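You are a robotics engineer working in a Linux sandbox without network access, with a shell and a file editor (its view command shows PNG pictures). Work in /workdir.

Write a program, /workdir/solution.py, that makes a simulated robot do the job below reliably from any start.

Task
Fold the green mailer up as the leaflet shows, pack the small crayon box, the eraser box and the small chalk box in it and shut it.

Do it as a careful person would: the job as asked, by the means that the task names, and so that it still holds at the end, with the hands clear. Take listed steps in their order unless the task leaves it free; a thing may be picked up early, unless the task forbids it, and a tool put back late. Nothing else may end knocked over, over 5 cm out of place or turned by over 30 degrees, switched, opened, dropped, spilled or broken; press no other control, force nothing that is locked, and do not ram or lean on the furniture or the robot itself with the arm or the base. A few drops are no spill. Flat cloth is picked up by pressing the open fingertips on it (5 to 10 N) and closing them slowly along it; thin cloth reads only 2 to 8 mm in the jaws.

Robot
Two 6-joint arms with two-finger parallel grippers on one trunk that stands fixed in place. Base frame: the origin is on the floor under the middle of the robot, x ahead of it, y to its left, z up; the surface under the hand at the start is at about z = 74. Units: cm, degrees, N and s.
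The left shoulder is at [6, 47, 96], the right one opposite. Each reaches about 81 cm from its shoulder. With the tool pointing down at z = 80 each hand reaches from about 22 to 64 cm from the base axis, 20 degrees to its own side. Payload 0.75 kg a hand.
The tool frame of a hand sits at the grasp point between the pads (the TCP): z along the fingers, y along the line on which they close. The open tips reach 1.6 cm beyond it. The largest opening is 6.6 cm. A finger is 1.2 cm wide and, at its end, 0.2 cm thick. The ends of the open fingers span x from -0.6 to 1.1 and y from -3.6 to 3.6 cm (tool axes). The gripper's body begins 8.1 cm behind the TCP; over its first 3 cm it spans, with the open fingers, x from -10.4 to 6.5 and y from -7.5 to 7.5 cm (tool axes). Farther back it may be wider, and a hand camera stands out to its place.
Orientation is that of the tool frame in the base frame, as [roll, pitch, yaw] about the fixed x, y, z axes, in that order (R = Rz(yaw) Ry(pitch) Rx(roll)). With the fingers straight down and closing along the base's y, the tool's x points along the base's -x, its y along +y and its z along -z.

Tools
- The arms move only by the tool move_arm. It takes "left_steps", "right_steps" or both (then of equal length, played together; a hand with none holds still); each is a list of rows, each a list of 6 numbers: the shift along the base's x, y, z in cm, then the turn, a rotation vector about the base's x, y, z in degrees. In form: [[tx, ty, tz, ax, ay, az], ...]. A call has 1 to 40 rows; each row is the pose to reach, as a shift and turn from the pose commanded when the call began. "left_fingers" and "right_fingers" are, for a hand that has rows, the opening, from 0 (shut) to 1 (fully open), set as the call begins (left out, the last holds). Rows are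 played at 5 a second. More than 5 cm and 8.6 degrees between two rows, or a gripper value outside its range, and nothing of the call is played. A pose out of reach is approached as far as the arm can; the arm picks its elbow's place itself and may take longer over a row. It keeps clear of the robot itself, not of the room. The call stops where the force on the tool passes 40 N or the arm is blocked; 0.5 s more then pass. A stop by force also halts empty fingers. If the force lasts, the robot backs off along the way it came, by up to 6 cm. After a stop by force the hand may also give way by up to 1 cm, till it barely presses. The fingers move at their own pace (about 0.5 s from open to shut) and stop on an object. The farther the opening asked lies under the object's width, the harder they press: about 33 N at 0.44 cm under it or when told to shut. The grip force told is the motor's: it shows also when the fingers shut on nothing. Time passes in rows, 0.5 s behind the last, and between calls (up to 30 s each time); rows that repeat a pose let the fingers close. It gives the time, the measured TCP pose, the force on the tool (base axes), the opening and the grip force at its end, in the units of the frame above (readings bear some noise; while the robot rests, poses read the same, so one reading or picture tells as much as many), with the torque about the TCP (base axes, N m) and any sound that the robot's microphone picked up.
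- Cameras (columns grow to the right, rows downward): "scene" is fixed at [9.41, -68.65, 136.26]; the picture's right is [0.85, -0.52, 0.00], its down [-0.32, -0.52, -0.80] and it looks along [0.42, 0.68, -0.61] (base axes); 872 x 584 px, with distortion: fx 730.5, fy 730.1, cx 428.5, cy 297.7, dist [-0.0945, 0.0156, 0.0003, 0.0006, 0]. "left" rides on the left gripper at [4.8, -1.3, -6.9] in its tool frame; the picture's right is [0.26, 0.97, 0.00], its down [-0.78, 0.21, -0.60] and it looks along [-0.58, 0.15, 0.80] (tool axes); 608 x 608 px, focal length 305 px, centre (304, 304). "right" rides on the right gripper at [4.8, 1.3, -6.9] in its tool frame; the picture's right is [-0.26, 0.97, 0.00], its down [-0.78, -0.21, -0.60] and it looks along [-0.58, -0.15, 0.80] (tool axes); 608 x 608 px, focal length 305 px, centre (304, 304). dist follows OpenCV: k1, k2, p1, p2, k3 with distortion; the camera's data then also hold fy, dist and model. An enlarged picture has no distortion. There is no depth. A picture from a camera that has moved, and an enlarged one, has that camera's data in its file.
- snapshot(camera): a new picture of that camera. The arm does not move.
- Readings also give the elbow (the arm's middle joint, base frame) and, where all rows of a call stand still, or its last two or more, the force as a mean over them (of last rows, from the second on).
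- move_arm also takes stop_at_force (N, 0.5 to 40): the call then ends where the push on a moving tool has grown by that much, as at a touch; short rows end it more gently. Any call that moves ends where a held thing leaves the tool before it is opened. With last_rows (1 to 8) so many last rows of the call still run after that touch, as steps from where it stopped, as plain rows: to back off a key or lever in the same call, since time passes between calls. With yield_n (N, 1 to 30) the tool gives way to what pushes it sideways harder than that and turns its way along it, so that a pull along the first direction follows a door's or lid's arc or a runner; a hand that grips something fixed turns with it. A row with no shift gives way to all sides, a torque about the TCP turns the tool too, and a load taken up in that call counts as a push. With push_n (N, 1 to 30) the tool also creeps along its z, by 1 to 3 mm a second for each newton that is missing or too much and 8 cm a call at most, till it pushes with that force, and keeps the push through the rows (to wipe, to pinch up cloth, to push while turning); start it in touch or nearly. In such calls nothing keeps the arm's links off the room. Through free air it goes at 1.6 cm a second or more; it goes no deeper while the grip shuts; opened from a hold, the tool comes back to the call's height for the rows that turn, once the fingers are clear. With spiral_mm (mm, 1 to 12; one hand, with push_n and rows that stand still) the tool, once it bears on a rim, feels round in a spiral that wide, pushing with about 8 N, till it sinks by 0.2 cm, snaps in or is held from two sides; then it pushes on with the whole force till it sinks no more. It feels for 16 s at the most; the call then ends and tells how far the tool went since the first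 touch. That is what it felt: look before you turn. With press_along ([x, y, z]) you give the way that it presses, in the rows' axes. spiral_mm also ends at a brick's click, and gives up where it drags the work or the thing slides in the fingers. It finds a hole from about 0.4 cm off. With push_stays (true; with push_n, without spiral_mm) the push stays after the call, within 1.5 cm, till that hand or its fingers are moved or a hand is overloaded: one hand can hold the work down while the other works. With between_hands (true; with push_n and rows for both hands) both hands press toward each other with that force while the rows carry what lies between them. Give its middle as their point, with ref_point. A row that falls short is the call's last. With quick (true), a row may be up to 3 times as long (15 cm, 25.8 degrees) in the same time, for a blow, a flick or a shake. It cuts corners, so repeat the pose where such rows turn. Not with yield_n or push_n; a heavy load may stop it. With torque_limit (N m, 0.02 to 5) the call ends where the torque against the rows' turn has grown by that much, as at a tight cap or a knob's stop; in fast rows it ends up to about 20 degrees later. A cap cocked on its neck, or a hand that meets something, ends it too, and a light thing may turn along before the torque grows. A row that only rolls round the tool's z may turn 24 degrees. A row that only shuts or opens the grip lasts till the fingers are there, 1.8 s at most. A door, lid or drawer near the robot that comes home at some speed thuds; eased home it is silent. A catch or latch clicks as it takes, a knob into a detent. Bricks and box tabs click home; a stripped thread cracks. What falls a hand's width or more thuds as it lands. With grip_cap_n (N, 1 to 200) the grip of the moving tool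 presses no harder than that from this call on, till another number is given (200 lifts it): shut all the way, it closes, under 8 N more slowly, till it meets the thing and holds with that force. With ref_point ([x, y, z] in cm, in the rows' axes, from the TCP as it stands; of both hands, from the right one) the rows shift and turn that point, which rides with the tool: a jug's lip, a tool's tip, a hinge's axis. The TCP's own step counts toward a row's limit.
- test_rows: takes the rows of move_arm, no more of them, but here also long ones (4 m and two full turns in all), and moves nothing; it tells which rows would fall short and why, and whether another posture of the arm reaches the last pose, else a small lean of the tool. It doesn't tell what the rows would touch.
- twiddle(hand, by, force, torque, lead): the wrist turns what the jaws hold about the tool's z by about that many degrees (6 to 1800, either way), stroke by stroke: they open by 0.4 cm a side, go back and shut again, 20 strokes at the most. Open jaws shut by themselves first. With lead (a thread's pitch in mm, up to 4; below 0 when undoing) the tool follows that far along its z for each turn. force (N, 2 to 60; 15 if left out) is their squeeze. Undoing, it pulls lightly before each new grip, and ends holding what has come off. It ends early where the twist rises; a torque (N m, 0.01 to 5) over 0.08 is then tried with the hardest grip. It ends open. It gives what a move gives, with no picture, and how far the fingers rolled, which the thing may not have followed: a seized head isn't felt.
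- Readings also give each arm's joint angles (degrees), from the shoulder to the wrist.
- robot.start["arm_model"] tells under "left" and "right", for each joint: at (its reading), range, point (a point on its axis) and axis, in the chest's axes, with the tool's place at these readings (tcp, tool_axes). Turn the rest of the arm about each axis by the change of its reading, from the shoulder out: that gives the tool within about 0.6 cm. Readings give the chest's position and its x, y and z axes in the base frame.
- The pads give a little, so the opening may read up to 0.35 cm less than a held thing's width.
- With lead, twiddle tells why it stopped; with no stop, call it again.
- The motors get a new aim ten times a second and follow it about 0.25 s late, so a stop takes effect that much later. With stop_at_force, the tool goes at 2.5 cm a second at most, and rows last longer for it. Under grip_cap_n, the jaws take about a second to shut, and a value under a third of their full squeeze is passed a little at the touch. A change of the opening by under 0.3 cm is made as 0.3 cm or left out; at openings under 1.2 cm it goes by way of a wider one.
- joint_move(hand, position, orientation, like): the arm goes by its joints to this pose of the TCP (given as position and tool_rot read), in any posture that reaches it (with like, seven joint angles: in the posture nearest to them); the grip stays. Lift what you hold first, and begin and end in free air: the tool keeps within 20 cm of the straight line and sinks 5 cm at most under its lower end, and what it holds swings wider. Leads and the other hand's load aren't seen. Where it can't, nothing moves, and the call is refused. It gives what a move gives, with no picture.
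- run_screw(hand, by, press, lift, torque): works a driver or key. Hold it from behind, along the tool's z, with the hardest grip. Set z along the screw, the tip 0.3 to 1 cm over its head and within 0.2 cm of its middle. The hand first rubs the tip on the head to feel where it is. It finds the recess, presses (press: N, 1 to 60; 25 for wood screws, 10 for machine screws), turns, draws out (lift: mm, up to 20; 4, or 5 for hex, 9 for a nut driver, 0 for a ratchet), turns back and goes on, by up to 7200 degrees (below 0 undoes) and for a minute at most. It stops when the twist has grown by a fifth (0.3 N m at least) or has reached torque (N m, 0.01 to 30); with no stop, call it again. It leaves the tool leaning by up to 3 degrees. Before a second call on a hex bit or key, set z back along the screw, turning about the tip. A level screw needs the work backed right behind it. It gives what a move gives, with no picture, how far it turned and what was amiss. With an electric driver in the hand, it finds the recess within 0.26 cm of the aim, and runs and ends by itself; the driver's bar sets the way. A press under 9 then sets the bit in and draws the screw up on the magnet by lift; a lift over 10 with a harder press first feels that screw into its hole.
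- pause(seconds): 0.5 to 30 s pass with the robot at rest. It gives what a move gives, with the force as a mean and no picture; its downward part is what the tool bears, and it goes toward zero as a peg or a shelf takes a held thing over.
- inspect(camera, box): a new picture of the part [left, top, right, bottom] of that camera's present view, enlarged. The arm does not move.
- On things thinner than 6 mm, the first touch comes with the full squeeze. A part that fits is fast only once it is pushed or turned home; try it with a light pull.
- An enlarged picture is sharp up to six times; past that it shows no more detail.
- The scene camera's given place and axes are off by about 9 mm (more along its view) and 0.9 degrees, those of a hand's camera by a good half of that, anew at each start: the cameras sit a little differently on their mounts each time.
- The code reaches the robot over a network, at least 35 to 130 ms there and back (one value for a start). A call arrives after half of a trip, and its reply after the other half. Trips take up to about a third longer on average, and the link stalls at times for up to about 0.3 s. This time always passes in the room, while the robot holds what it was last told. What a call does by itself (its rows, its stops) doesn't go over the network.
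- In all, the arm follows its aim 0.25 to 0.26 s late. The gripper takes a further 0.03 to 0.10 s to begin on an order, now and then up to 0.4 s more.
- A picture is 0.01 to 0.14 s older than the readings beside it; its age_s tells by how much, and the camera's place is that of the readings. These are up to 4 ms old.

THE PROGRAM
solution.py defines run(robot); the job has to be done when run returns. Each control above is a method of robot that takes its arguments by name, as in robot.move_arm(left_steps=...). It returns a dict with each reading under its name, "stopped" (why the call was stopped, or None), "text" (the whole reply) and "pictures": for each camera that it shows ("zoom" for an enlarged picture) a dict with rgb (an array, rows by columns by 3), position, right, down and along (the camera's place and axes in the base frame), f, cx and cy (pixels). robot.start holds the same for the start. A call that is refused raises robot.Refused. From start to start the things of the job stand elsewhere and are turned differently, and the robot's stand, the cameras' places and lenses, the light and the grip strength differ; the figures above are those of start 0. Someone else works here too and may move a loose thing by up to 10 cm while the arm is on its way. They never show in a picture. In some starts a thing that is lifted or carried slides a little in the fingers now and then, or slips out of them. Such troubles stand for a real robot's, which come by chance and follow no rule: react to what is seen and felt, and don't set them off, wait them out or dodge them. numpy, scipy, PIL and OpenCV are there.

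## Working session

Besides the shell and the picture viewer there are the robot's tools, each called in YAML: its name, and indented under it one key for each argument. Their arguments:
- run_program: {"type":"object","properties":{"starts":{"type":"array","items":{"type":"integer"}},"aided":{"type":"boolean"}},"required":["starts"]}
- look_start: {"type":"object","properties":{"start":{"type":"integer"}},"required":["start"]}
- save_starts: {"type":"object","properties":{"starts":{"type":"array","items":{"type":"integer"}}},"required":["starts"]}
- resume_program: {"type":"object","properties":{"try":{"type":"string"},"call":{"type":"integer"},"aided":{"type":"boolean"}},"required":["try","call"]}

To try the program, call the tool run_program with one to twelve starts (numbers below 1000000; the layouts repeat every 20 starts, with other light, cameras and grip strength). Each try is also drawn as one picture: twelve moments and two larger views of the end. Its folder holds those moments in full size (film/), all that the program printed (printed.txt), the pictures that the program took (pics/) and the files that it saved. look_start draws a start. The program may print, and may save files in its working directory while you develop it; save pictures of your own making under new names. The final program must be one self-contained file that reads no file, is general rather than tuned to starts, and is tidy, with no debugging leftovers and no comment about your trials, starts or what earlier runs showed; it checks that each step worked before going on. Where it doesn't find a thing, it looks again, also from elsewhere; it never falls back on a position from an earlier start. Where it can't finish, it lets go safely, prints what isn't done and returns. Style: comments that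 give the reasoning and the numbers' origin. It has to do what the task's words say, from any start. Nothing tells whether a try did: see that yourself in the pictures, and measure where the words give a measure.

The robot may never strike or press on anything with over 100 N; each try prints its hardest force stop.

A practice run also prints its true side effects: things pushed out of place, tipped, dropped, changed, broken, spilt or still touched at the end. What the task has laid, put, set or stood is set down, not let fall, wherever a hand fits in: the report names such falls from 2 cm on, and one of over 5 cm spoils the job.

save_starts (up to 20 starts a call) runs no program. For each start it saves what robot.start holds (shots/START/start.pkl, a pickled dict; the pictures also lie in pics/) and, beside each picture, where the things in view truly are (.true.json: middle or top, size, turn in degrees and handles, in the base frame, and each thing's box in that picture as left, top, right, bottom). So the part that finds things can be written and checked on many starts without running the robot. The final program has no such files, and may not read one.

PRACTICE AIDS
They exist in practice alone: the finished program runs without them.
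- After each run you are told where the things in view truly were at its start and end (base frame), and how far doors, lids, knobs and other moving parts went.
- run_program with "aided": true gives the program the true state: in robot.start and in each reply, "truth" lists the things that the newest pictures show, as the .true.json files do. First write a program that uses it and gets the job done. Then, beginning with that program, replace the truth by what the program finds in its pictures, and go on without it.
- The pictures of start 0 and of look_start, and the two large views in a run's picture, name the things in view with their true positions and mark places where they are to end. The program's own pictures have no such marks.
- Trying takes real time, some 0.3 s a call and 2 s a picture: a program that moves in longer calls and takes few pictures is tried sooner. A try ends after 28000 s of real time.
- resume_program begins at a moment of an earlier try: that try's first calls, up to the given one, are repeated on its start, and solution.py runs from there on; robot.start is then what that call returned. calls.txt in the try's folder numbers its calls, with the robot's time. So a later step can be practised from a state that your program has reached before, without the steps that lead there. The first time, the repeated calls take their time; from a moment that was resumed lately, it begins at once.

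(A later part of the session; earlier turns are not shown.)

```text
truly, at the end (base frame, cm): green mailer right wall top middle [36.8, -19.0, 79.9], turned to 93.6 degrees (shut 90.0, open 0.0); green mailer left wall top middle [31.4, -1.7, 79.9], turned to 93.9 degrees (shut 90.0, open 0.0); green mailer right outer wall middle [36.9, -19.3, 77.1], turned to 89.5 degrees (shut 90.0, open 0.0); green mailer left outer wall middle [31.3, -1.4, 77.1], turned to 89.5 degrees (shut 90.0, open 0.0); green mailer right inner wall middle [36.6, -18.6, 77.1], turned to 85.7 degrees (shut 90.0, open 0.0); green mailer left lid wing middle [31.8, -2.4, 77.6], turned to 88.9 degrees (shut 90.0, open 0.0); green mailer right lid wing middle [36.6, -18.0, 77.6], turned to 93.7 degrees (shut 90.0, open 0.0); green mailer left inner wall middle [31.6, -2.1, 77.1], turned to 85.4 degrees (shut 90.0, open 0.0); green mailer lid middle [34.1, -10.3, 79.7], turned to 91.5 degrees (shut 90.0, open 0.0); green mailer back wall middle [39.0, -8.9, 77.1], turned to 91.1 degrees (shut 90.0, open 0.0); green mailer tuck flap middle [29.4, -11.8, 76.9], turned to 88.0 degrees (shut 90.0, open 0.0); green mailer front wall middle [29.1, -11.9, 77.0], turned to 89.3 degrees (shut 90.0, open 0.0); day cup middle [46.0, -52.4, 75.5], turned -90.0 degrees; day cup middle [53.0, -50.3, 75.5], turned -90.0 degrees; supply tray middle [48.7, 26.5, 74.5], turned -36.0 degrees; timer battery middle [61.0, -51.7, 76.9], turned -90.0 degrees
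truly, parts that move: green mailer left outer wall turns from 90 (shut) to 0 (open) degrees: -0 at the start, -0.1 to 90.5 on the way, 89.5 at the end; green mailer left wall top turns from 90 (shut) to 0 (open) degrees: -0 at the start, -0 to 99.5 on the way, 93.9 at the end; green mailer left back ear turns from 90 (shut) to 0 (open) degrees: 0 at the start, -1.1 to 130.5 on the way, 89.4 at the end; green mailer left front ear turns from 90 (shut) to 0 (open) degrees: -0 at the start, -12.9 to 145.1 on the way, 89.4 at the end; green mailer left inner wall turns from 90 (shut) to 0 (open) degrees: -0 at the start, -0 to 110.5 on the way, 85.4 at the end; green mailer back wall turns from 90 (shut) to 0 (open) degrees: -0 at the start, -0.3 to 139.1 on the way, 91.1 at the end; green mailer front wall turns from 90 (shut) to 0 (open) degrees: 0 at the start, 0 to 142.6 on the way, 89.3 at the end; green mailer left lid wing turns from 90 (shut) to 0 (open) degrees: 0 at the start, -2 to 153.1 on the way, 88.9 at the end
The mailer is folded, packed and shut.

start 46: the program ran to its end; ended at 980 s after 472 calls; force stops 0; side effects: none; picture: runs/077_start46/film.png
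truly, at the start (base frame, cm): green mailer middle [33.3, -18.8, 74.1], turned -76.0 degrees; small crayon box middle [49.5, 14.7, 75.2], turned -75.0 degrees; green mailer inside top [33.7, -18.7, 74.3], turned -76.0 degrees; eraser box middle [41.0, 13.0, 75.2], turned -75.0 degrees; small chalk box middle [33.2, 11.4, 75.2], turned -75.0 degrees; supply tray middle [41.0, 13.0, 74.5], turned -78.0 degrees; green mailer left inner wall middle [28.7, -0.7, 74.1], turned to -0.0 degrees (shut 90.0, open 0.0); green mailer left front ear middle [22.9, -9.8, 74.1], turned to -0.0 degrees (shut 90.0, open 0.0); green mailer left outer wall middle [30.3, -6.9, 74.1], turned to -0.0 degrees (shut 90.0, open 0.0); green mailer left wall top middle [29.5, -3.8, 74.1], turned to -0.0 degrees (shut 90.0, open 0.0); green mailer front wall middle [25.5, -20.7, 74.1], turned to 0.0 degrees (shut 90.0, open 0.0); green mailer left back ear middle [38.2, -5.9, 74.1], turned to 0.0 degrees (shut 90.0, open 0.0); green mailer back wall middle [41.1, -16.8, 74.1], turned to -0.0 degrees (shut 90.0, open 0.0); green mailer left lid wing middle [46.3, -4.9, 74.1], turned to 0.0 degrees (shut 90.0, open 0.0); green mailer right front ear middle [28.4, -31.6, 74.1], turned to -0.0 degrees (shut 90.0, open 0.0); green mailer right outer wall middle [36.3, -30.7, 74.1], turned to -0.0 degrees (shut 90.0, open 0.0)
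truly, at the end (base frame, cm): green mailer right wall top middle [36.8, -18.5, 79.9], turned to 93.5 degrees (shut 90.0, open 0.0); green mailer left wall top middle [31.3, -1.3, 79.9], turned to 93.9 degrees (shut 90.0, open 0.0); green mailer right outer wall middle [36.9, -18.8, 77.1], turned to 89.5 degrees (shut 90.0, open 0.0); green mailer left outer wall middle [31.2, -1.0, 77.1], turned to 89.5 degrees (shut 90.0, open 0.0); green mailer right inner wall middle [36.6, -18.1, 77.1], turned to 85.7 degrees (shut 90.0, open 0.0); green mailer right lid wing middle [36.6, -17.6, 77.6], turned to 91.8 degrees (shut 90.0, open 0.0); green mailer left inner wall middle [31.4, -1.7, 77.1], turned to 85.4 degrees (shut 90.0, open 0.0); green mailer left lid wing middle [31.7, -2.2, 77.6], turned to 95.6 degrees (shut 90.0, open 0.0); supply tray middle [41.0, 13.0, 74.5], turned -78.0 degrees; green mailer lid middle [34.1, -9.9, 79.7], turned to 91.5 degrees (shut 90.0, open 0.0); green mailer back wall middle [38.9, -8.3, 77.1], turned to 91.1 degrees (shut 90.0, open 0.0); green mailer front wall middle [29.1, -11.5, 77.0], turned to 89.3 degrees (shut 90.0, open 0.0); day cup middle [53.0, -60.3, 75.5], turned -90.0 degrees; day cup middle [46.0, -62.4, 75.5], turned -90.0 degrees; mailer leaflet middle [77.3, -18.0, 87.3], turned -97.0 degrees; timer battery middle [61.0, -61.7, 76.9], turned -90.0 degrees
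truly, parts that move: green mailer left inner wall turns from 90 (shut) to 0 (open) degrees: -0 at the start, -0.1 to 109.7 on the way, 85.4 at the end; green mailer left front ear turns from 90 (shut) to 0 (open) degrees: -0 at the start, -9.1 to 146.7 on the way, 89.4 at the end; green mailer left outer wall turns from 90 (shut) to 0 (open) degrees: -0 at the start, -0.1 to 90.5 on the way, 89.5 at the end; green mailer left wall top turns from 90 (shut) to 0 (open) degrees: -0 at the start, -0 to 99.5 on the way, 93.9 at the end; green mailer front wall turns from 90 (shut) to 0 (open) degrees: 0 at the start, 0 to 140.9 on the way, 89.3 at the end; green mailer left back ear turns from 90 (shut) to 0 (open) degrees: 0 at the start, -1.2 to 131.7 on the way, 89.5 at the end; green mailer back wall turns from 90 (shut) to 0 (open) degrees: -0 at the start, -0.1 to 138.2 on the way, 91.1 at the end; green mailer left lid wing turns from 90 (shut) to 0 (open) degrees: 0 at the start, 0 to 163.3 on the way, 95.6 at the end
The mailer is folded, packed and shut.

start 47: the program ran to its end; ended at 935 s after 467 calls; force stops 0; side effects: none; picture: runs/077_start47/film.png
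truly, at the start (base frame, cm): green mailer middle [29.5, -10.8, 74.1], turned -86.0 degrees; small crayon box middle [32.8, 33.5, 75.2], turned 20.0 degrees; green mailer inside top [29.9, -10.7, 74.3], turned -86.0 degrees; eraser box middle [35.3, 25.3, 75.2], turned 20.0 degrees; small chalk box middle [37.7, 17.7, 75.2], turned 20.0 degrees; green mailer back wall middle [37.6, -10.3, 74.1], turned to -0.0 degrees (shut 90.0, open 0.0); green mailer left back ear middle [36.7, 0.9, 74.1], turned to 0.0 degrees (shut 90.0, open 0.0); green mailer lid middle [45.4, -9.8, 74.1], turned to -0.0 degrees (shut 90.0, open 0.0); green mailer left outer wall middle [28.8, 1.5, 74.1], turned to -0.0 degrees (shut 90.0, open 0.0); green mailer front wall middle [21.5, -11.3, 74.1], turned to 0.0 degrees (shut 90.0, open 0.0); green mailer right back ear middle [38.1, -21.5, 74.1], turned to 0.0 degrees (shut 90.0, open 0.0); green mailer left lid wing middle [44.8, 0.5, 74.1], turned to 0.0 degrees (shut 90.0, open 0.0); green mailer right outer wall middle [30.3, -23.0, 74.1], turned to -0.0 degrees (shut 90.0, open 0.0); green mailer left wall top middle [28.6, 4.7, 74.1], turned to -0.0 degrees (shut 90.0, open 0.0); green mailer left front ear middle [20.9, 0.0, 74.1], turned to -0.0 degrees (shut 90.0, open 0.0); green mailer right lid wing middle [46.1, -20.1, 74.1], turned to 0.0 degrees (shut 90.0, open 0.0)
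truly, at the end (base frame, cm): green mailer right wall top middle [36.1, -18.7, 79.9], turned to 93.5 degrees (shut 90.0, open 0.0); green mailer left wall top middle [30.4, -1.6, 79.9], turned to 93.8 degrees (shut 90.0, open 0.0); green mailer right outer wall middle [36.2, -19.1, 77.1], turned to 89.5 degrees (shut 90.0, open 0.0); green mailer left outer wall middle [30.3, -1.3, 77.1], turned to 89.5 degrees (shut 90.0, open 0.0); green mailer right lid wing middle [36.0, -17.9, 77.6], turned to 90.6 degrees (shut 90.0, open 0.0); green mailer right inner wall middle [36.0, -18.4, 77.1], turned to 85.8 degrees (shut 90.0, open 0.0); green mailer left inner wall middle [30.5, -2.0, 77.1], turned to 85.5 degrees (shut 90.0, open 0.0); green mailer left lid wing middle [30.8, -2.5, 77.6], turned to 93.1 degrees (shut 90.0, open 0.0); supply tray middle [35.3, 25.3, 74.5], turned 17.0 degrees; green mailer lid middle [33.3, -10.2, 79.7], turned to 91.4 degrees (shut 90.0, open 0.0); green mailer tuck flap middle [28.6, -11.7, 76.9], turned to 88.1 degrees (shut 90.0, open 0.0); green mailer front wall middle [28.3, -11.8, 77.0], turned to 89.2 degrees (shut 90.0, open 0.0); green mailer back wall middle [38.1, -8.6, 77.1], turned to 91.2 degrees (shut 90.0, open 0.0); day cup middle [48.0, -50.3, 75.5], turned -90.0 degrees; day cup middle [41.0, -52.4, 75.5], turned -90.0 degrees; timer battery middle [56.0, -51.7, 76.9], turned -90.0 degrees
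truly, parts that move: green mailer back wall turns from 90 (shut) to 0 (open) degrees: -0 at the start, -0.1 to 137.7 on the way, 91.2 at the end; green mailer left back ear turns from 90 (shut) to 0 (open) degrees: 0 at the start, -1.2 to 132.3 on the way, 89.5 at the end; green mailer lid turns from 90 (shut) to 0 (open) degrees: -0 at the start, -3.1 to 91.4 on the way, 91.4 at the end; green mailer left outer wall turns from 90 (shut) to 0 (open) degrees: -0 at the start, -0.1 to 90.5 on the way, 89.5 at the end; green mailer front wall turns from 90 (shut) to 0 (open) degrees: 0 at the start, 0 to 142.2 on the way, 89.2 at the end; green mailer right back ear turns from 90 (shut) to 0 (open) degrees: 0 at the start, -21 to 133.9 on the way, 89.4 at the end; green mailer left lid wing turns from 90 (shut) to 0 (open) degrees: 0 at the start, 0 to 159.3 on the way, 93.1 at the end; green mailer right outer wall turns from 90 (shut) to 0 (open) degrees: -0 at the start, -0 to 90.4 on the way, 89.5 at the end
The mailer is folded, packed and shut.

start 48: the program ran to its end; ended at 946 s after 483 calls; force stops 0; side effects: none; picture: runs/077_start48/film.png
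truly, at the start (base frame, cm): green mailer middle [35.6, -13.8, 74.1], turned -86.0 degrees; small crayon box middle [48.5, 30.7, 75.2], turned -60.0 degrees; green mailer inside top [36.0, -13.8, 74.3], turned -86.0 degrees; eraser box middle [40.9, 26.8, 75.2], turned -60.0 degrees; small chalk box middle [33.8, 23.1, 75.2], turned -60.0 degrees; green mailer front wall middle [27.6, -14.4, 74.1], turned to 0.0 degrees (shut 90.0, open 0.0); green mailer left outer wall middle [34.6, -1.6, 74.1], turned to -0.0 degrees (shut 90.0, open 0.0); green mailer left front ear middle [26.8, -3.2, 74.1], turned to -0.0 degrees (shut 90.0, open 0.0); green mailer back wall middle [43.6, -13.2, 74.1], turned to -0.0 degrees (shut 90.0, open 0.0); green mailer left wall top middle [34.4, 1.6, 74.1], turned to -0.0 degrees (shut 90.0, open 0.0); green mailer left back ear middle [42.6, -2.0, 74.1], turned to 0.0 degrees (shut 90.0, open 0.0); green mailer left inner wall middle [34.1, 4.8, 74.1], turned to -0.0 degrees (shut 90.0, open 0.0); green mailer right outer wall middle [36.5, -26.0, 74.1], turned to -0.0 degrees (shut 90.0, open 0.0); green mailer right front ear middle [28.5, -25.6, 74.1], turned to -0.0 degrees (shut 90.0, open 0.0); green mailer right back ear middle [44.3, -24.4, 74.1], turned to 0.0 degrees (shut 90.0, open 0.0); green mailer lid middle [51.5, -12.6, 74.1], turned to -0.0 degrees (shut 90.0, open 0.0)
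truly, at the end (base frame, cm): green mailer right wall top middle [36.2, -19.3, 79.9], turned to 93.7 degrees (shut 90.0, open 0.0); green mailer left wall top middle [31.1, -2.0, 79.9], turned to 93.9 degrees (shut 90.0, open 0.0); green mailer right outer wall middle [36.3, -19.6, 77.1], turned to 89.5 degrees (shut 90.0, open 0.0); green mailer left outer wall middle [31.0, -1.7, 77.1], turned to 89.5 degrees (shut 90.0, open 0.0); green mailer right inner wall middle [36.1, -18.9, 77.1], turned to 85.6 degrees (shut 90.0, open 0.0); green mailer left lid wing middle [31.4, -2.7, 77.7], turned to 88.9 degrees (shut 90.0, open 0.0); green mailer right lid wing middle [36.0, -18.3, 77.7], turned to 94.9 degrees (shut 90.0, open 0.0); green mailer left inner wall middle [31.2, -2.4, 77.1], turned to 85.4 degrees (shut 90.0, open 0.0); green mailer lid middle [33.7, -10.6, 79.8], turned to 90.8 degrees (shut 90.0, open 0.0); green mailer front wall middle [28.7, -12.1, 77.0], turned to 89.2 degrees (shut 90.0, open 0.0); green mailer back wall middle [38.5, -9.2, 77.1], turned to 91.2 degrees (shut 90.0, open 0.0); day cup middle [46.0, -52.4, 75.5], turned -90.0 degrees; supply tray middle [40.9, 26.8, 74.5], turned -63.0 degrees; day cup middle [53.0, -50.3, 75.5], turned -90.0 degrees; timer battery middle [61.0, -51.7, 76.9], turned -90.0 degrees; day cup middle [46.0, -59.7, 75.5], turned -90.0 degrees
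truly, parts that move: green mailer front wall turns from 90 (shut) to 0 (open) degrees: 0 at the start, 0 to 143.4 on the way, 89.2 at the end; green mailer left outer wall turns from 90 (shut) to 0 (open) degrees: -0 at the start, -0 to 90.5 on the way, 89.5 at the end; green mailer left front ear turns from 90 (shut) to 0 (open) degrees: -0 at the start, -14.5 to 145.3 on the way, 89.4 at the end; green mailer back wall turns from 90 (shut) to 0 (open) degrees: -0 at the start, -0.1 to 138.3 on the way, 91.2 at the end; green mailer left wall top turns from 90 (shut) to 0 (open) degrees: -0 at the start, -0 to 99.5 on the way, 93.9 at the end; green mailer left back ear turns from 90 (shut) to 0 (open) degrees: 0 at the start, -1.1 to 131.3 on the way, 89.5 at the end; green mailer left inner wall turns from 90 (shut) to 0 (open) degrees: -0 at the start, -0 to 110.4 on the way, 85.4 at the end; green mailer right outer wall turns from 90 (shut) to 0 (open) degrees: -0 at the start, -0.1 to 90.5 on the way, 89.5 at the end
The mailer is folded, packed and shut.

start 49: the program ran to its end; ended at 979 s after 497 calls; force stops 0; side effects: none; picture: runs/077_start49/film.png
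truly, at the start (base frame, cm): green mailer middle [41.2, -10.5, 74.1], turned -123.0 degrees; small crayon box middle [38.6, 18.8, 75.2], turned 101.0 degrees; green mailer inside top [41.6, -10.8, 74.3], turned -123.0 degrees; eraser box middle [47.1, 19.9, 75.2], turned 101.0 degrees; small chalk box middle [55.0, 21.0, 75.2], turned 101.0 degrees; supply tray middle [47.1, 19.9, 74.5], turned 98.0 degrees; green mailer left front ear middle [40.8, 3.2, 74.1], turned to -0.0 degrees (shut 90.0, open 0.0); green mailer left inner wall middle [51.5, 5.0, 74.1], turned to -0.0 degrees (shut 90.0, open 0.0); green mailer left wall top middle [49.8, 2.4, 74.1], turned to -0.0 degrees (shut 90.0, open 0.0); green mailer left outer wall middle [48.0, -0.3, 74.1], turned to -0.0 degrees (shut 90.0, open 0.0); green mailer front wall middle [34.5, -6.1, 74.1], turned to 0.0 degrees (shut 90.0, open 0.0); green mailer right front ear middle [28.4, -15.6, 74.1], turned to -0.0 degrees (shut 90.0, open 0.0); green mailer right outer wall middle [34.5, -20.8, 74.1], turned to -0.0 degrees (shut 90.0, open 0.0); green mailer right wall top middle [32.7, -23.5, 74.1], turned to -0.0 degrees (shut 90.0, open 0.0); green mailer left back ear middle [54.0, -5.5, 74.1], turned to 0.0 degrees (shut 90.0, open 0.0); green mailer right inner wall middle [31.0, -26.1, 74.1], turned to -0.0 degrees (shut 90.0, open 0.0)
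truly, at the end (base frame, cm): green mailer left wall top middle [31.2, -1.9, 79.9], turned to 93.9 degrees (shut 90.0, open 0.0); green mailer right wall top middle [36.2, -19.2, 79.9], turned to 93.2 degrees (shut 90.0, open 0.0); green mailer left outer wall middle [31.1, -1.5, 77.1], turned to 89.5 degrees (shut 90.0, open 0.0); green mailer right outer wall middle [36.3, -19.5, 77.1], turned to 89.5 degrees (shut 90.0, open 0.0); green mailer left inner wall middle [31.3, -2.2, 77.1], turned to 85.4 degrees (shut 90.0, open 0.0); green mailer right inner wall middle [36.1, -18.8, 77.1], turned to 86.1 degrees (shut 90.0, open 0.0); green mailer left lid wing middle [31.6, -2.7, 77.6], turned to 92.2 degrees (shut 90.0, open 0.0); green mailer right lid wing middle [36.0, -18.2, 77.6], turned to 94.3 degrees (shut 90.0, open 0.0); green mailer lid middle [33.8, -10.5, 79.7], turned to 91.5 degrees (shut 90.0, open 0.0); green mailer back wall middle [38.6, -9.1, 77.1], turned to 91.2 degrees (shut 90.0, open 0.0); green mailer front wall middle [28.7, -12.0, 77.0], turned to 89.3 degrees (shut 90.0, open 0.0); supply tray middle [47.1, 19.9, 74.5], turned 98.0 degrees; day cup middle [56.0, -52.4, 75.5], turned -90.0 degrees; day cup middle [63.0, -50.3, 75.5], turned -90.0 degrees; day cup middle [56.0, -59.7, 75.5], turned -90.0 degrees; day cup middle [63.0, -57.5, 75.5], turned -90.0 degrees
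truly, parts that move: green mailer left front ear turns from 90 (shut) to 0 (open) degrees: -0 at the start, -13.2 to 148.2 on the way, 89.4 at the end; green mailer left inner wall turns from 90 (shut) to 0 (open) degrees: -0 at the start, -0 to 110.6 on the way, 85.4 at the end; green mailer left wall top turns from 90 (shut) to 0 (open) degrees: -0 at the start, -0 to 99.5 on the way, 93.9 at the end; green mailer left outer wall turns from 90 (shut) to 0 (open) degrees: -0 at the start, -0 to 90.5 on the way, 89.5 at the end; green mailer front wall turns from 90 (shut) to 0 (open) degrees: 0 at the start, 0 to 142.8 on the way, 89.3 at the end; green mailer right front ear turns from 90 (shut) to 0 (open) degrees: -0 at the start, -13.2 to 151 on the way, 89.4 at the end; green mailer right outer wall turns from 90 (shut) to 0 (open) degrees: -0 at the start, -0 to 90.5 on the way, 89.5 at the end; green mailer right wall top turns from 90 (shut) to 0 (open) degrees: -0 at the start, -0 to 96 on the way, 93.2 at the end
The mailer is folded, packed and shut.

start 50: the program ran to its end; ended at 828 s after 410 calls; force stops 0; side effects: none; picture: runs/077_start50/film.png
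truly, at the start (base frame, cm): green mailer middle [29.8, -20.5, 74.1], turned -75.0 degrees; small crayon box middle [41.5, 9.4, 75.2], turned -133.0 degrees; green mailer inside top [30.2, -20.4, 74.3], turned -75.0 degrees; eraser box middle [35.6, 15.6, 75.2], turned -133.0 degrees; small chalk box middle [30.1, 21.4, 75.2], turned -133.0 degrees; green mailer back wall middle [37.7, -18.5, 74.1], turned to -0.0 degrees (shut 90.0, open 0.0); green mailer right back ear middle [40.3, -29.4, 74.1], turned to 0.0 degrees (shut 90.0, open 0.0); green mailer right outer wall middle [32.9, -32.4, 74.1], turned to -0.0 degrees (shut 90.0, open 0.0); green mailer right lid wing middle [47.9, -26.5, 74.1], turned to 0.0 degrees (shut 90.0, open 0.0); green mailer lid middle [45.3, -16.5, 74.1], turned to -0.0 degrees (shut 90.0, open 0.0); supply tray middle [35.6, 15.6, 74.5], turned -136.0 degrees; green mailer right wall top middle [33.7, -35.5, 74.1], turned to -0.0 degrees (shut 90.0, open 0.0); green mailer right inner wall middle [34.5, -38.6, 74.1], turned to -0.0 degrees (shut 90.0, open 0.0); green mailer front wall middle [22.1, -22.5, 74.1], turned to 0.0 degrees (shut 90.0, open 0.0); green mailer right front ear middle [25.0, -33.4, 74.1], turned to -0.0 degrees (shut 90.0, open 0.0); green mailer left back ear middle [34.7, -7.7, 74.1], turned to 0.0 degrees (shut 90.0, open 0.0)
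truly, at the end (base frame, cm): green mailer middle [33.0, -15.5, 74.1], turned -106.0 degrees; small crayon box middle [42.9, 6.6, 75.2], turned -132.0 degrees; green mailer inside top [33.4, -15.6, 74.3], turned -106.0 degrees; eraser box middle [39.9, 10.2, 75.2], turned -132.0 degrees; small chalk box middle [30.9, 20.2, 75.2], turned -134.0 degrees; green mailer right lid wing middle [34.9, -26.8, 85.0], turned to 0.2 degrees (shut 90.0, open 0.0); green mailer tuck flap middle [37.5, -16.8, 92.5], turned to -0.0 degrees (shut 90.0, open 0.0); green mailer right wall top middle [30.5, -24.2, 79.9], turned to 93.8 degrees (shut 90.0, open 0.0); green mailer lid middle [37.8, -16.9, 84.9], turned to 1.5 degrees (shut 90.0, open 0.0); green mailer right outer wall middle [30.4, -24.5, 77.1], turned to 89.5 degrees (shut 90.0, open 0.0); green mailer right inner wall middle [30.6, -23.8, 77.1], turned to 85.5 degrees (shut 90.0, open 0.0); green mailer left lid wing middle [40.7, -7.0, 85.0], turned to 0.1 degrees (shut 90.0, open 0.0); supply tray middle [36.4, 14.4, 74.5], turned -137.0 degrees; green mailer back wall middle [37.9, -16.9, 77.1], turned to 90.4 degrees (shut 90.0, open 0.0); green mailer left wall top middle [35.6, -6.8, 79.9], turned to 94.0 degrees (shut 90.0, open 0.0); green mailer front wall middle [28.1, -14.0, 77.0], turned to 89.7 degrees (shut 90.0, open 0.0)
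truly, parts that move: green mailer back wall turns from 90 (shut) to 0 (open) degrees: -0 at the start, -0.2 to 139 on the way, 90.4 at the end; green mailer right back ear turns from 90 (shut) to 0 (open) degrees: 0 at the start, -21.2 to 135.2 on the way, 89.4 at the end; green mailer right outer wall turns from 90 (shut) to 0 (open) degrees: -0 at the start, -0 to 90.5 on the way, 89.5 at the end; green mailer right lid wing turns from 90 (shut) to 0 (open) degrees: 0 at the start, 0 to 0.2 on the way, 0.2 at the end; green mailer lid turns from 90 (shut) to 0 (open) degrees: -0 at the start, -0 to 4.1 on the way, 1.5 at the end; green mailer right wall top turns from 90 (shut) to 0 (open) degrees: -0 at the start, -0 to 97.2 on the way, 93.8 at the end; green mailer right inner wall turns from 90 (shut) to 0 (open) degrees: -0 at the start, -0 to 110.1 on the way, 85.5 at the end; green mailer front wall turns from 90 (shut) to 0 (open) degrees: 0 at the start, 0 to 143.1 on the way, 89.7 at the end
Trouble at 'pack the eraser box': the fingers missed the eraser box
Trouble at 'pack the eraser box': the fingers missed the eraser box
Trouble at 'pack the eraser box': the fingers missed the eraser box
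Trouble at 'pack the eraser box': the fingers missed the eraser box
Not done: pack the eraser box; pack the chalk box; pack the crayon box; leave the wings room beside the boxes; fold the left wing in; fold the right wing in; fold the tuck; shut the lid

start 51: the program ran to its end; ended at 1048 s after 532 calls; force stops 0; side effects: none; picture: runs/077_start51/film.png
truly, at the start (base frame, cm): green mailer middle [37.8, -23.2, 74.1], turned -115.0 degrees; small crayon box middle [33.3, 10.4, 75.2], turned 107.0 degrees; green mailer inside top [38.2, -23.4, 74.3], turned -115.0 degrees; eraser box middle [41.7, 12.5, 75.2], turned 107.0 degrees; small chalk box middle [49.4, 14.5, 75.2], turned 107.0 degrees; green mailer back wall middle [45.1, -26.6, 74.1], turned to -0.0 degrees (shut 90.0, open 0.0); green mailer right outer wall middle [32.7, -34.4, 74.1], turned to -0.0 degrees (shut 90.0, open 0.0); green mailer right back ear middle [40.3, -36.7, 74.1], turned to 0.0 degrees (shut 90.0, open 0.0); green mailer front wall middle [30.5, -19.9, 74.1], turned to 0.0 degrees (shut 90.0, open 0.0); green mailer right wall top middle [31.3, -37.3, 74.1], turned to -0.0 degrees (shut 90.0, open 0.0); green mailer right front ear middle [25.9, -30.1, 74.1], turned to -0.0 degrees (shut 90.0, open 0.0); green mailer right inner wall middle [30.0, -40.2, 74.1], turned to -0.0 degrees (shut 90.0, open 0.0); green mailer lid middle [52.3, -29.9, 74.1], turned to -0.0 degrees (shut 90.0, open 0.0); green mailer right lid wing middle [48.0, -39.3, 74.1], turned to 0.0 degrees (shut 90.0, open 0.0); green mailer left outer wall middle [42.9, -12.1, 74.1], turned to -0.0 degrees (shut 90.0, open 0.0); green mailer left back ear middle [49.7,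 -16.3, 74.1], turned to 0.0 degrees (shut 90.0, open 0.0)
truly, at the end (base frame, cm): green mailer right wall top middle [36.4, -19.4, 79.9], turned to 93.4 degrees (shut 90.0, open 0.0); green mailer left wall top middle [30.8, -2.3, 79.9], turned to 93.7 degrees (shut 90.0, open 0.0); green mailer right outer wall middle [36.5, -19.7, 77.1], turned to 89.5 degrees (shut 90.0, open 0.0); green mailer left outer wall middle [30.7, -1.9, 77.1], turned to 89.5 degrees (shut 90.0, open 0.0); green mailer right inner wall middle [36.3, -19.1, 77.1], turned to 85.9 degrees (shut 90.0, open 0.0); green mailer right lid wing middle [36.2, -18.4, 77.6], turned to 95.7 degrees (shut 90.0, open 0.0); green mailer left inner wall middle [31.0, -2.6, 77.1], turned to 85.6 degrees (shut 90.0, open 0.0); green mailer left lid wing middle [31.2, -3.1, 77.6], turned to 92.5 degrees (shut 90.0, open 0.0); supply tray middle [41.6, 12.6, 74.5], turned 104.0 degrees; green mailer lid middle [33.7, -10.8, 79.7], turned to 91.5 degrees (shut 90.0, open 0.0); green mailer back wall middle [38.5, -9.3, 77.1], turned to 90.9 degrees (shut 90.0, open 0.0); green mailer tuck flap middle [29.0, -12.3, 77.0], turned to 88.0 degrees (shut 90.0, open 0.0); green mailer front wall middle [28.7, -12.4, 77.0], turned to 89.5 degrees (shut 90.0, open 0.0); day cup middle [53.0, -60.3, 75.5], turned -90.0 degrees; day cup middle [46.0, -62.4, 75.5], turned -90.0 degrees; timer battery middle [61.0, -61.7, 76.9], turned -90.0 degrees
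truly, parts that move: green mailer back wall turns from 90 (shut) to 0 (open) degrees: -0 at the start, -0.2 to 139.1 on the way, 90.9 at the end; green mailer right outer wall turns from 90 (shut) to 0 (open) degrees: -0 at the start, -0 to 90.5 on the way, 89.5 at the end; green mailer right back ear turns from 90 (shut) to 0 (open) degrees: 0 at the start, -21.4 to 133.1 on the way, 89.4 at the end; green mailer front wall turns from 90 (shut) to 0 (open) degrees: 0 at the start, 0 to 143.2 on the way, 89.5 at the end; green mailer right wall top turns from 90 (shut) to 0 (open) degrees: -0 at the start, -0 to 96.9 on the way, 93.4 at the end; green mailer right front ear turns from 90 (shut) to 0 (open) degrees: -0 at the start, -14.2 to 150.6 on the way, 89.4 at the end; green mailer right inner wall turns from 90 (shut) to 0 (open) degrees: -0 at the start, -0 to 108.4 on the way, 85.9 at the end; green mailer lid turns from 90 (shut) to 0 (open) degrees: -0 at the start, -3.1 to 91.5 on the way, 91.5 at the end
The mailer is folded, packed and shut.
```

```bash
cd /workdir; cp solution.py old/solution_077.py; ls runs/077_start50; ls runs/077_start50/pics | tail -70 | grep png | tr '\n' ' '; sed -n '300,360p' runs/077_start50/calls.txt | cut -c1-150
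```

```text
calls.txt
film
film.png
pics
printed.txt
solution.py
349_scene.png 350_left.png 351_right.png 357_scene.png 358_left.png 360_left.png 363_left.png 365_left.png 367_left.png 376_scene.png 378_scene.png 379_left.png 380_right.png 382_scene.png 383_left.png 384_right.png 390_scene.png 391_left.png 393_left.png 396_left.png 398_left.png 400_left.png 409_scene.png 411_scene.png 412_left.png 413_right.png 415_scene.png 416_left.png 417_right.png 423_scene.png 424_left.png 426_left.png 429_left.png 431_left.png 433_left.png 300 637.4 s snapshot
301 638.9 s move_arm
302 639.1 s snapshot
303 640.2 s move_arm
304 642.1 s move_arm
305 643.9 s move_arm
306 645.7 s move_arm
307 647.4 s move_arm
308 649.2 s move_arm
309 650.7 s move_arm
310 652.5 s move_arm
311 652.7 s snapshot
312 660.7 s move_arm
313 660.8 s snapshot
314 661.0 s snapshot
315 661.2 s snapshot
316 669.9 s move_arm
317 670.0 s snapshot
318 670.3 s snapshot
319 670.5 s snapshot
320 672.7 s move_arm
321 674.2 s move_arm
322 675.2 s move_arm
323 676.9 s move_arm
324 678.5 s move_arm
325 678.6 s snapshot
326 678.8 s snapshot
327 684.5 s move_arm
328 684.6 s snapshot
329 686.4 s move_arm
330 692.7 s move_arm
331 692.8 s snapshot
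332 694.6 s move_arm
333 694.8 s snapshot
334 696.3 s move_arm
335 696.5 s snapshot
336 697.6 s move_arm
337 699.5 s move_arm
338 701.1 s move_arm
339 703.0 s move_arm
340 704.6 s move_arm
341 706.5 s move_arm
342 707.9 s move_arm
343 709.8 s move_arm
344 709.9 s snapshot
345 718.0 s move_arm
346 718.1 s snapshot
347 718.3 s snapshot
348 718.6 s snapshot
349 727.2 s move_arm
350 727.4 s snapshot
351 727.5 s snapshot
352 727.7 s snapshot
353 730.0 s move_arm
354 731.4 s move_arm
355 732.3 s move_arm
356 734.0 s move_arm
357 735.7 s move_arm
358 735.8 s snapshot
359 736.0 s snapshot
360 741.7 s move_arm
```

View /workdir/runs/077_start50/film.png

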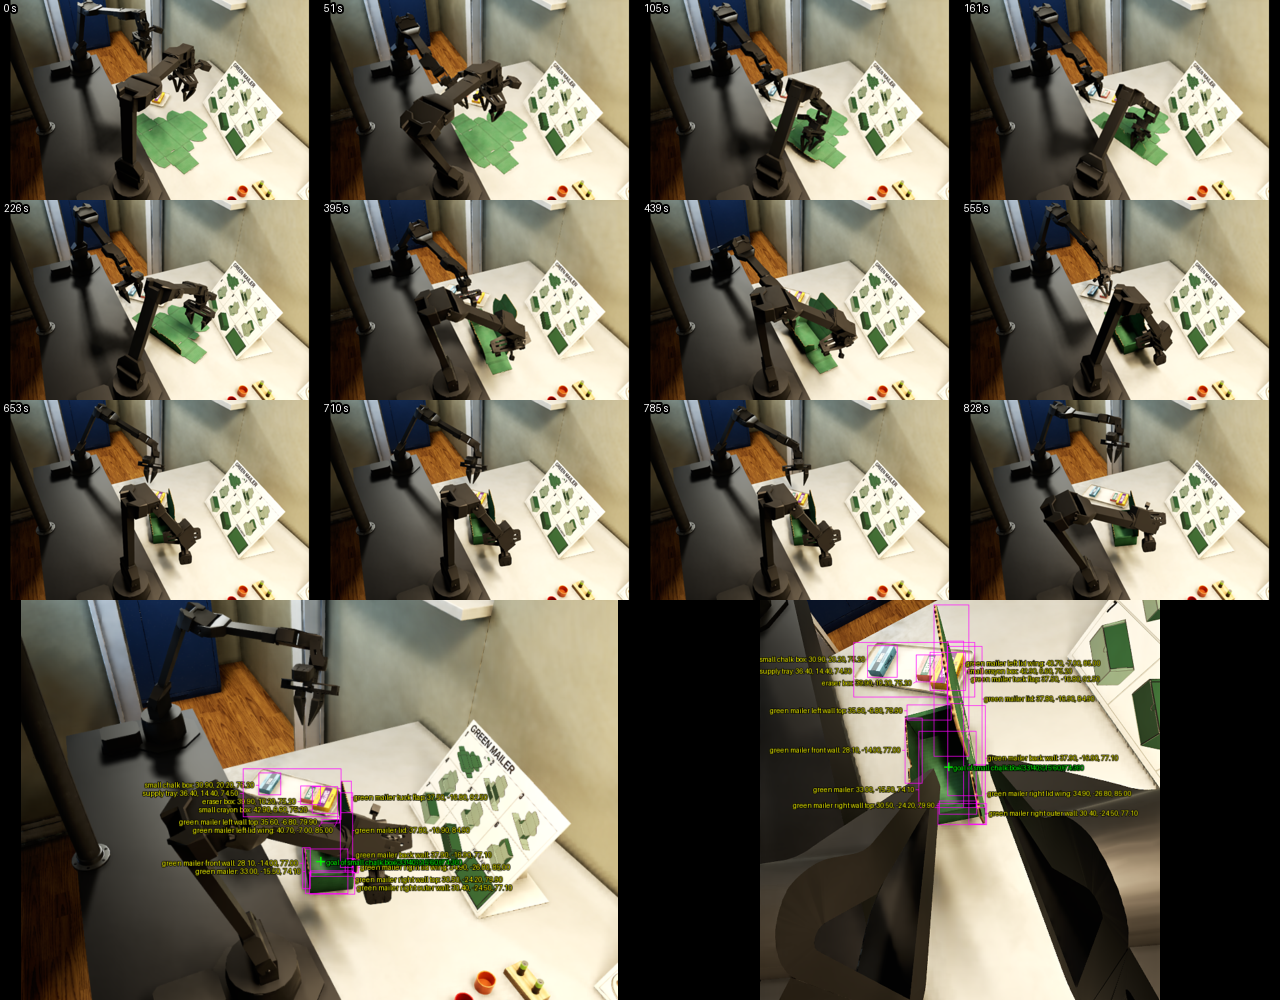

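```bash
cd /workdir; ls runs/077_start50/pics/*left.png | sed 's/.*\///' | tail -42 | tr '\n' ' '; sed -n '278,300p' runs/077_start50/calls.txt | tr '\n' ';'; cat dev/mont.py
```

```text
121_left.png 131_left.png 136_left.png 154_left.png 168_left.png 182_left.png 194_left.png 198_left.png 206_left.png 218_left.png 226_left.png 253_left.png 290_left.png 297_left.png 307_left.png 318_left.png 325_left.png 327_left.png 330_left.png 332_left.png 334_left.png 346_left.png 350_left.png 358_left.png 360_left.png 363_left.png 365_left.png 367_left.png 379_left.png 383_left.png 391_left.png 393_left.png 396_left.png 398_left.png 400_left.png 412_left.png 416_left.png 424_left.png 426_left.png 429_left.png 431_left.png 433_left.png 278 591.0 s move_arm;279 592.6 s move_arm;280 594.2 s move_arm;281 595.9 s move_arm;282 597.4 s move_arm;283 600.2 s move_arm;284 604.1 s move_arm;285 604.3 s snapshot;286 604.5 s snapshot;287 610.3 s move_arm;288 612.3 s move_arm;289 614.0 s move_arm;290 616.0 s move_arm;291 621.1 s move_arm;292 621.3 s snapshot;293 621.5 s snapshot;294 627.2 s move_arm;295 627.3 s snapshot;296 629.1 s move_arm;297 635.4 s move_arm;298 635.5 s snapshot;299 637.2 s move_arm;300 637.4 s snapshot;import sys,cv2,numpy as np,glob
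def mont(files,out,cols=3,w=600):
    ims=[]
    for f in files:
        i=cv2.imread(f) if isinstance(f,str) else f
        i=cv2.resize(i,(w,int(w*i.shape[0]/i.shape[1])),interpolation=cv2.INTER_AREA)
        if isinstance(f,str): cv2.putText(i,f.split('/')[-1][:-4],(4,16),0,0.55,(0,255,255),2)
        ims.append(i)
    rows=[]
    for k in range(0,len(ims),cols):
        r=ims[k:k+cols]; h=max(i.shape[0] for i in r)
        r=[cv2.copyMakeBorder(i,0,h-i.shape[0],0,0,0) for i in r]+[np.zeros((h,w,3),np.uint8)]*(cols-len(r))
        rows.append(np.hstack(r))
    cv2.imwrite(out,np.vstack(rows))
if __name__=='__main__':
    cols,w=int(sys.argv[1]),int(sys.argv[2]); mont(sys.argv[3:],'/workdir/pics/m.png',cols,w)
```

```bash
cd /workdir/runs/077_start50/pics; python3 /workdir/dev/mont.py 4 400 325_left.png 327_left.png 330_left.png 332_left.png 334_left.png 360_left.png 363_left.png 365_left.png 367_left.png 398_left.png 400_left.png 433_left.png
```

```text
(no output)
```

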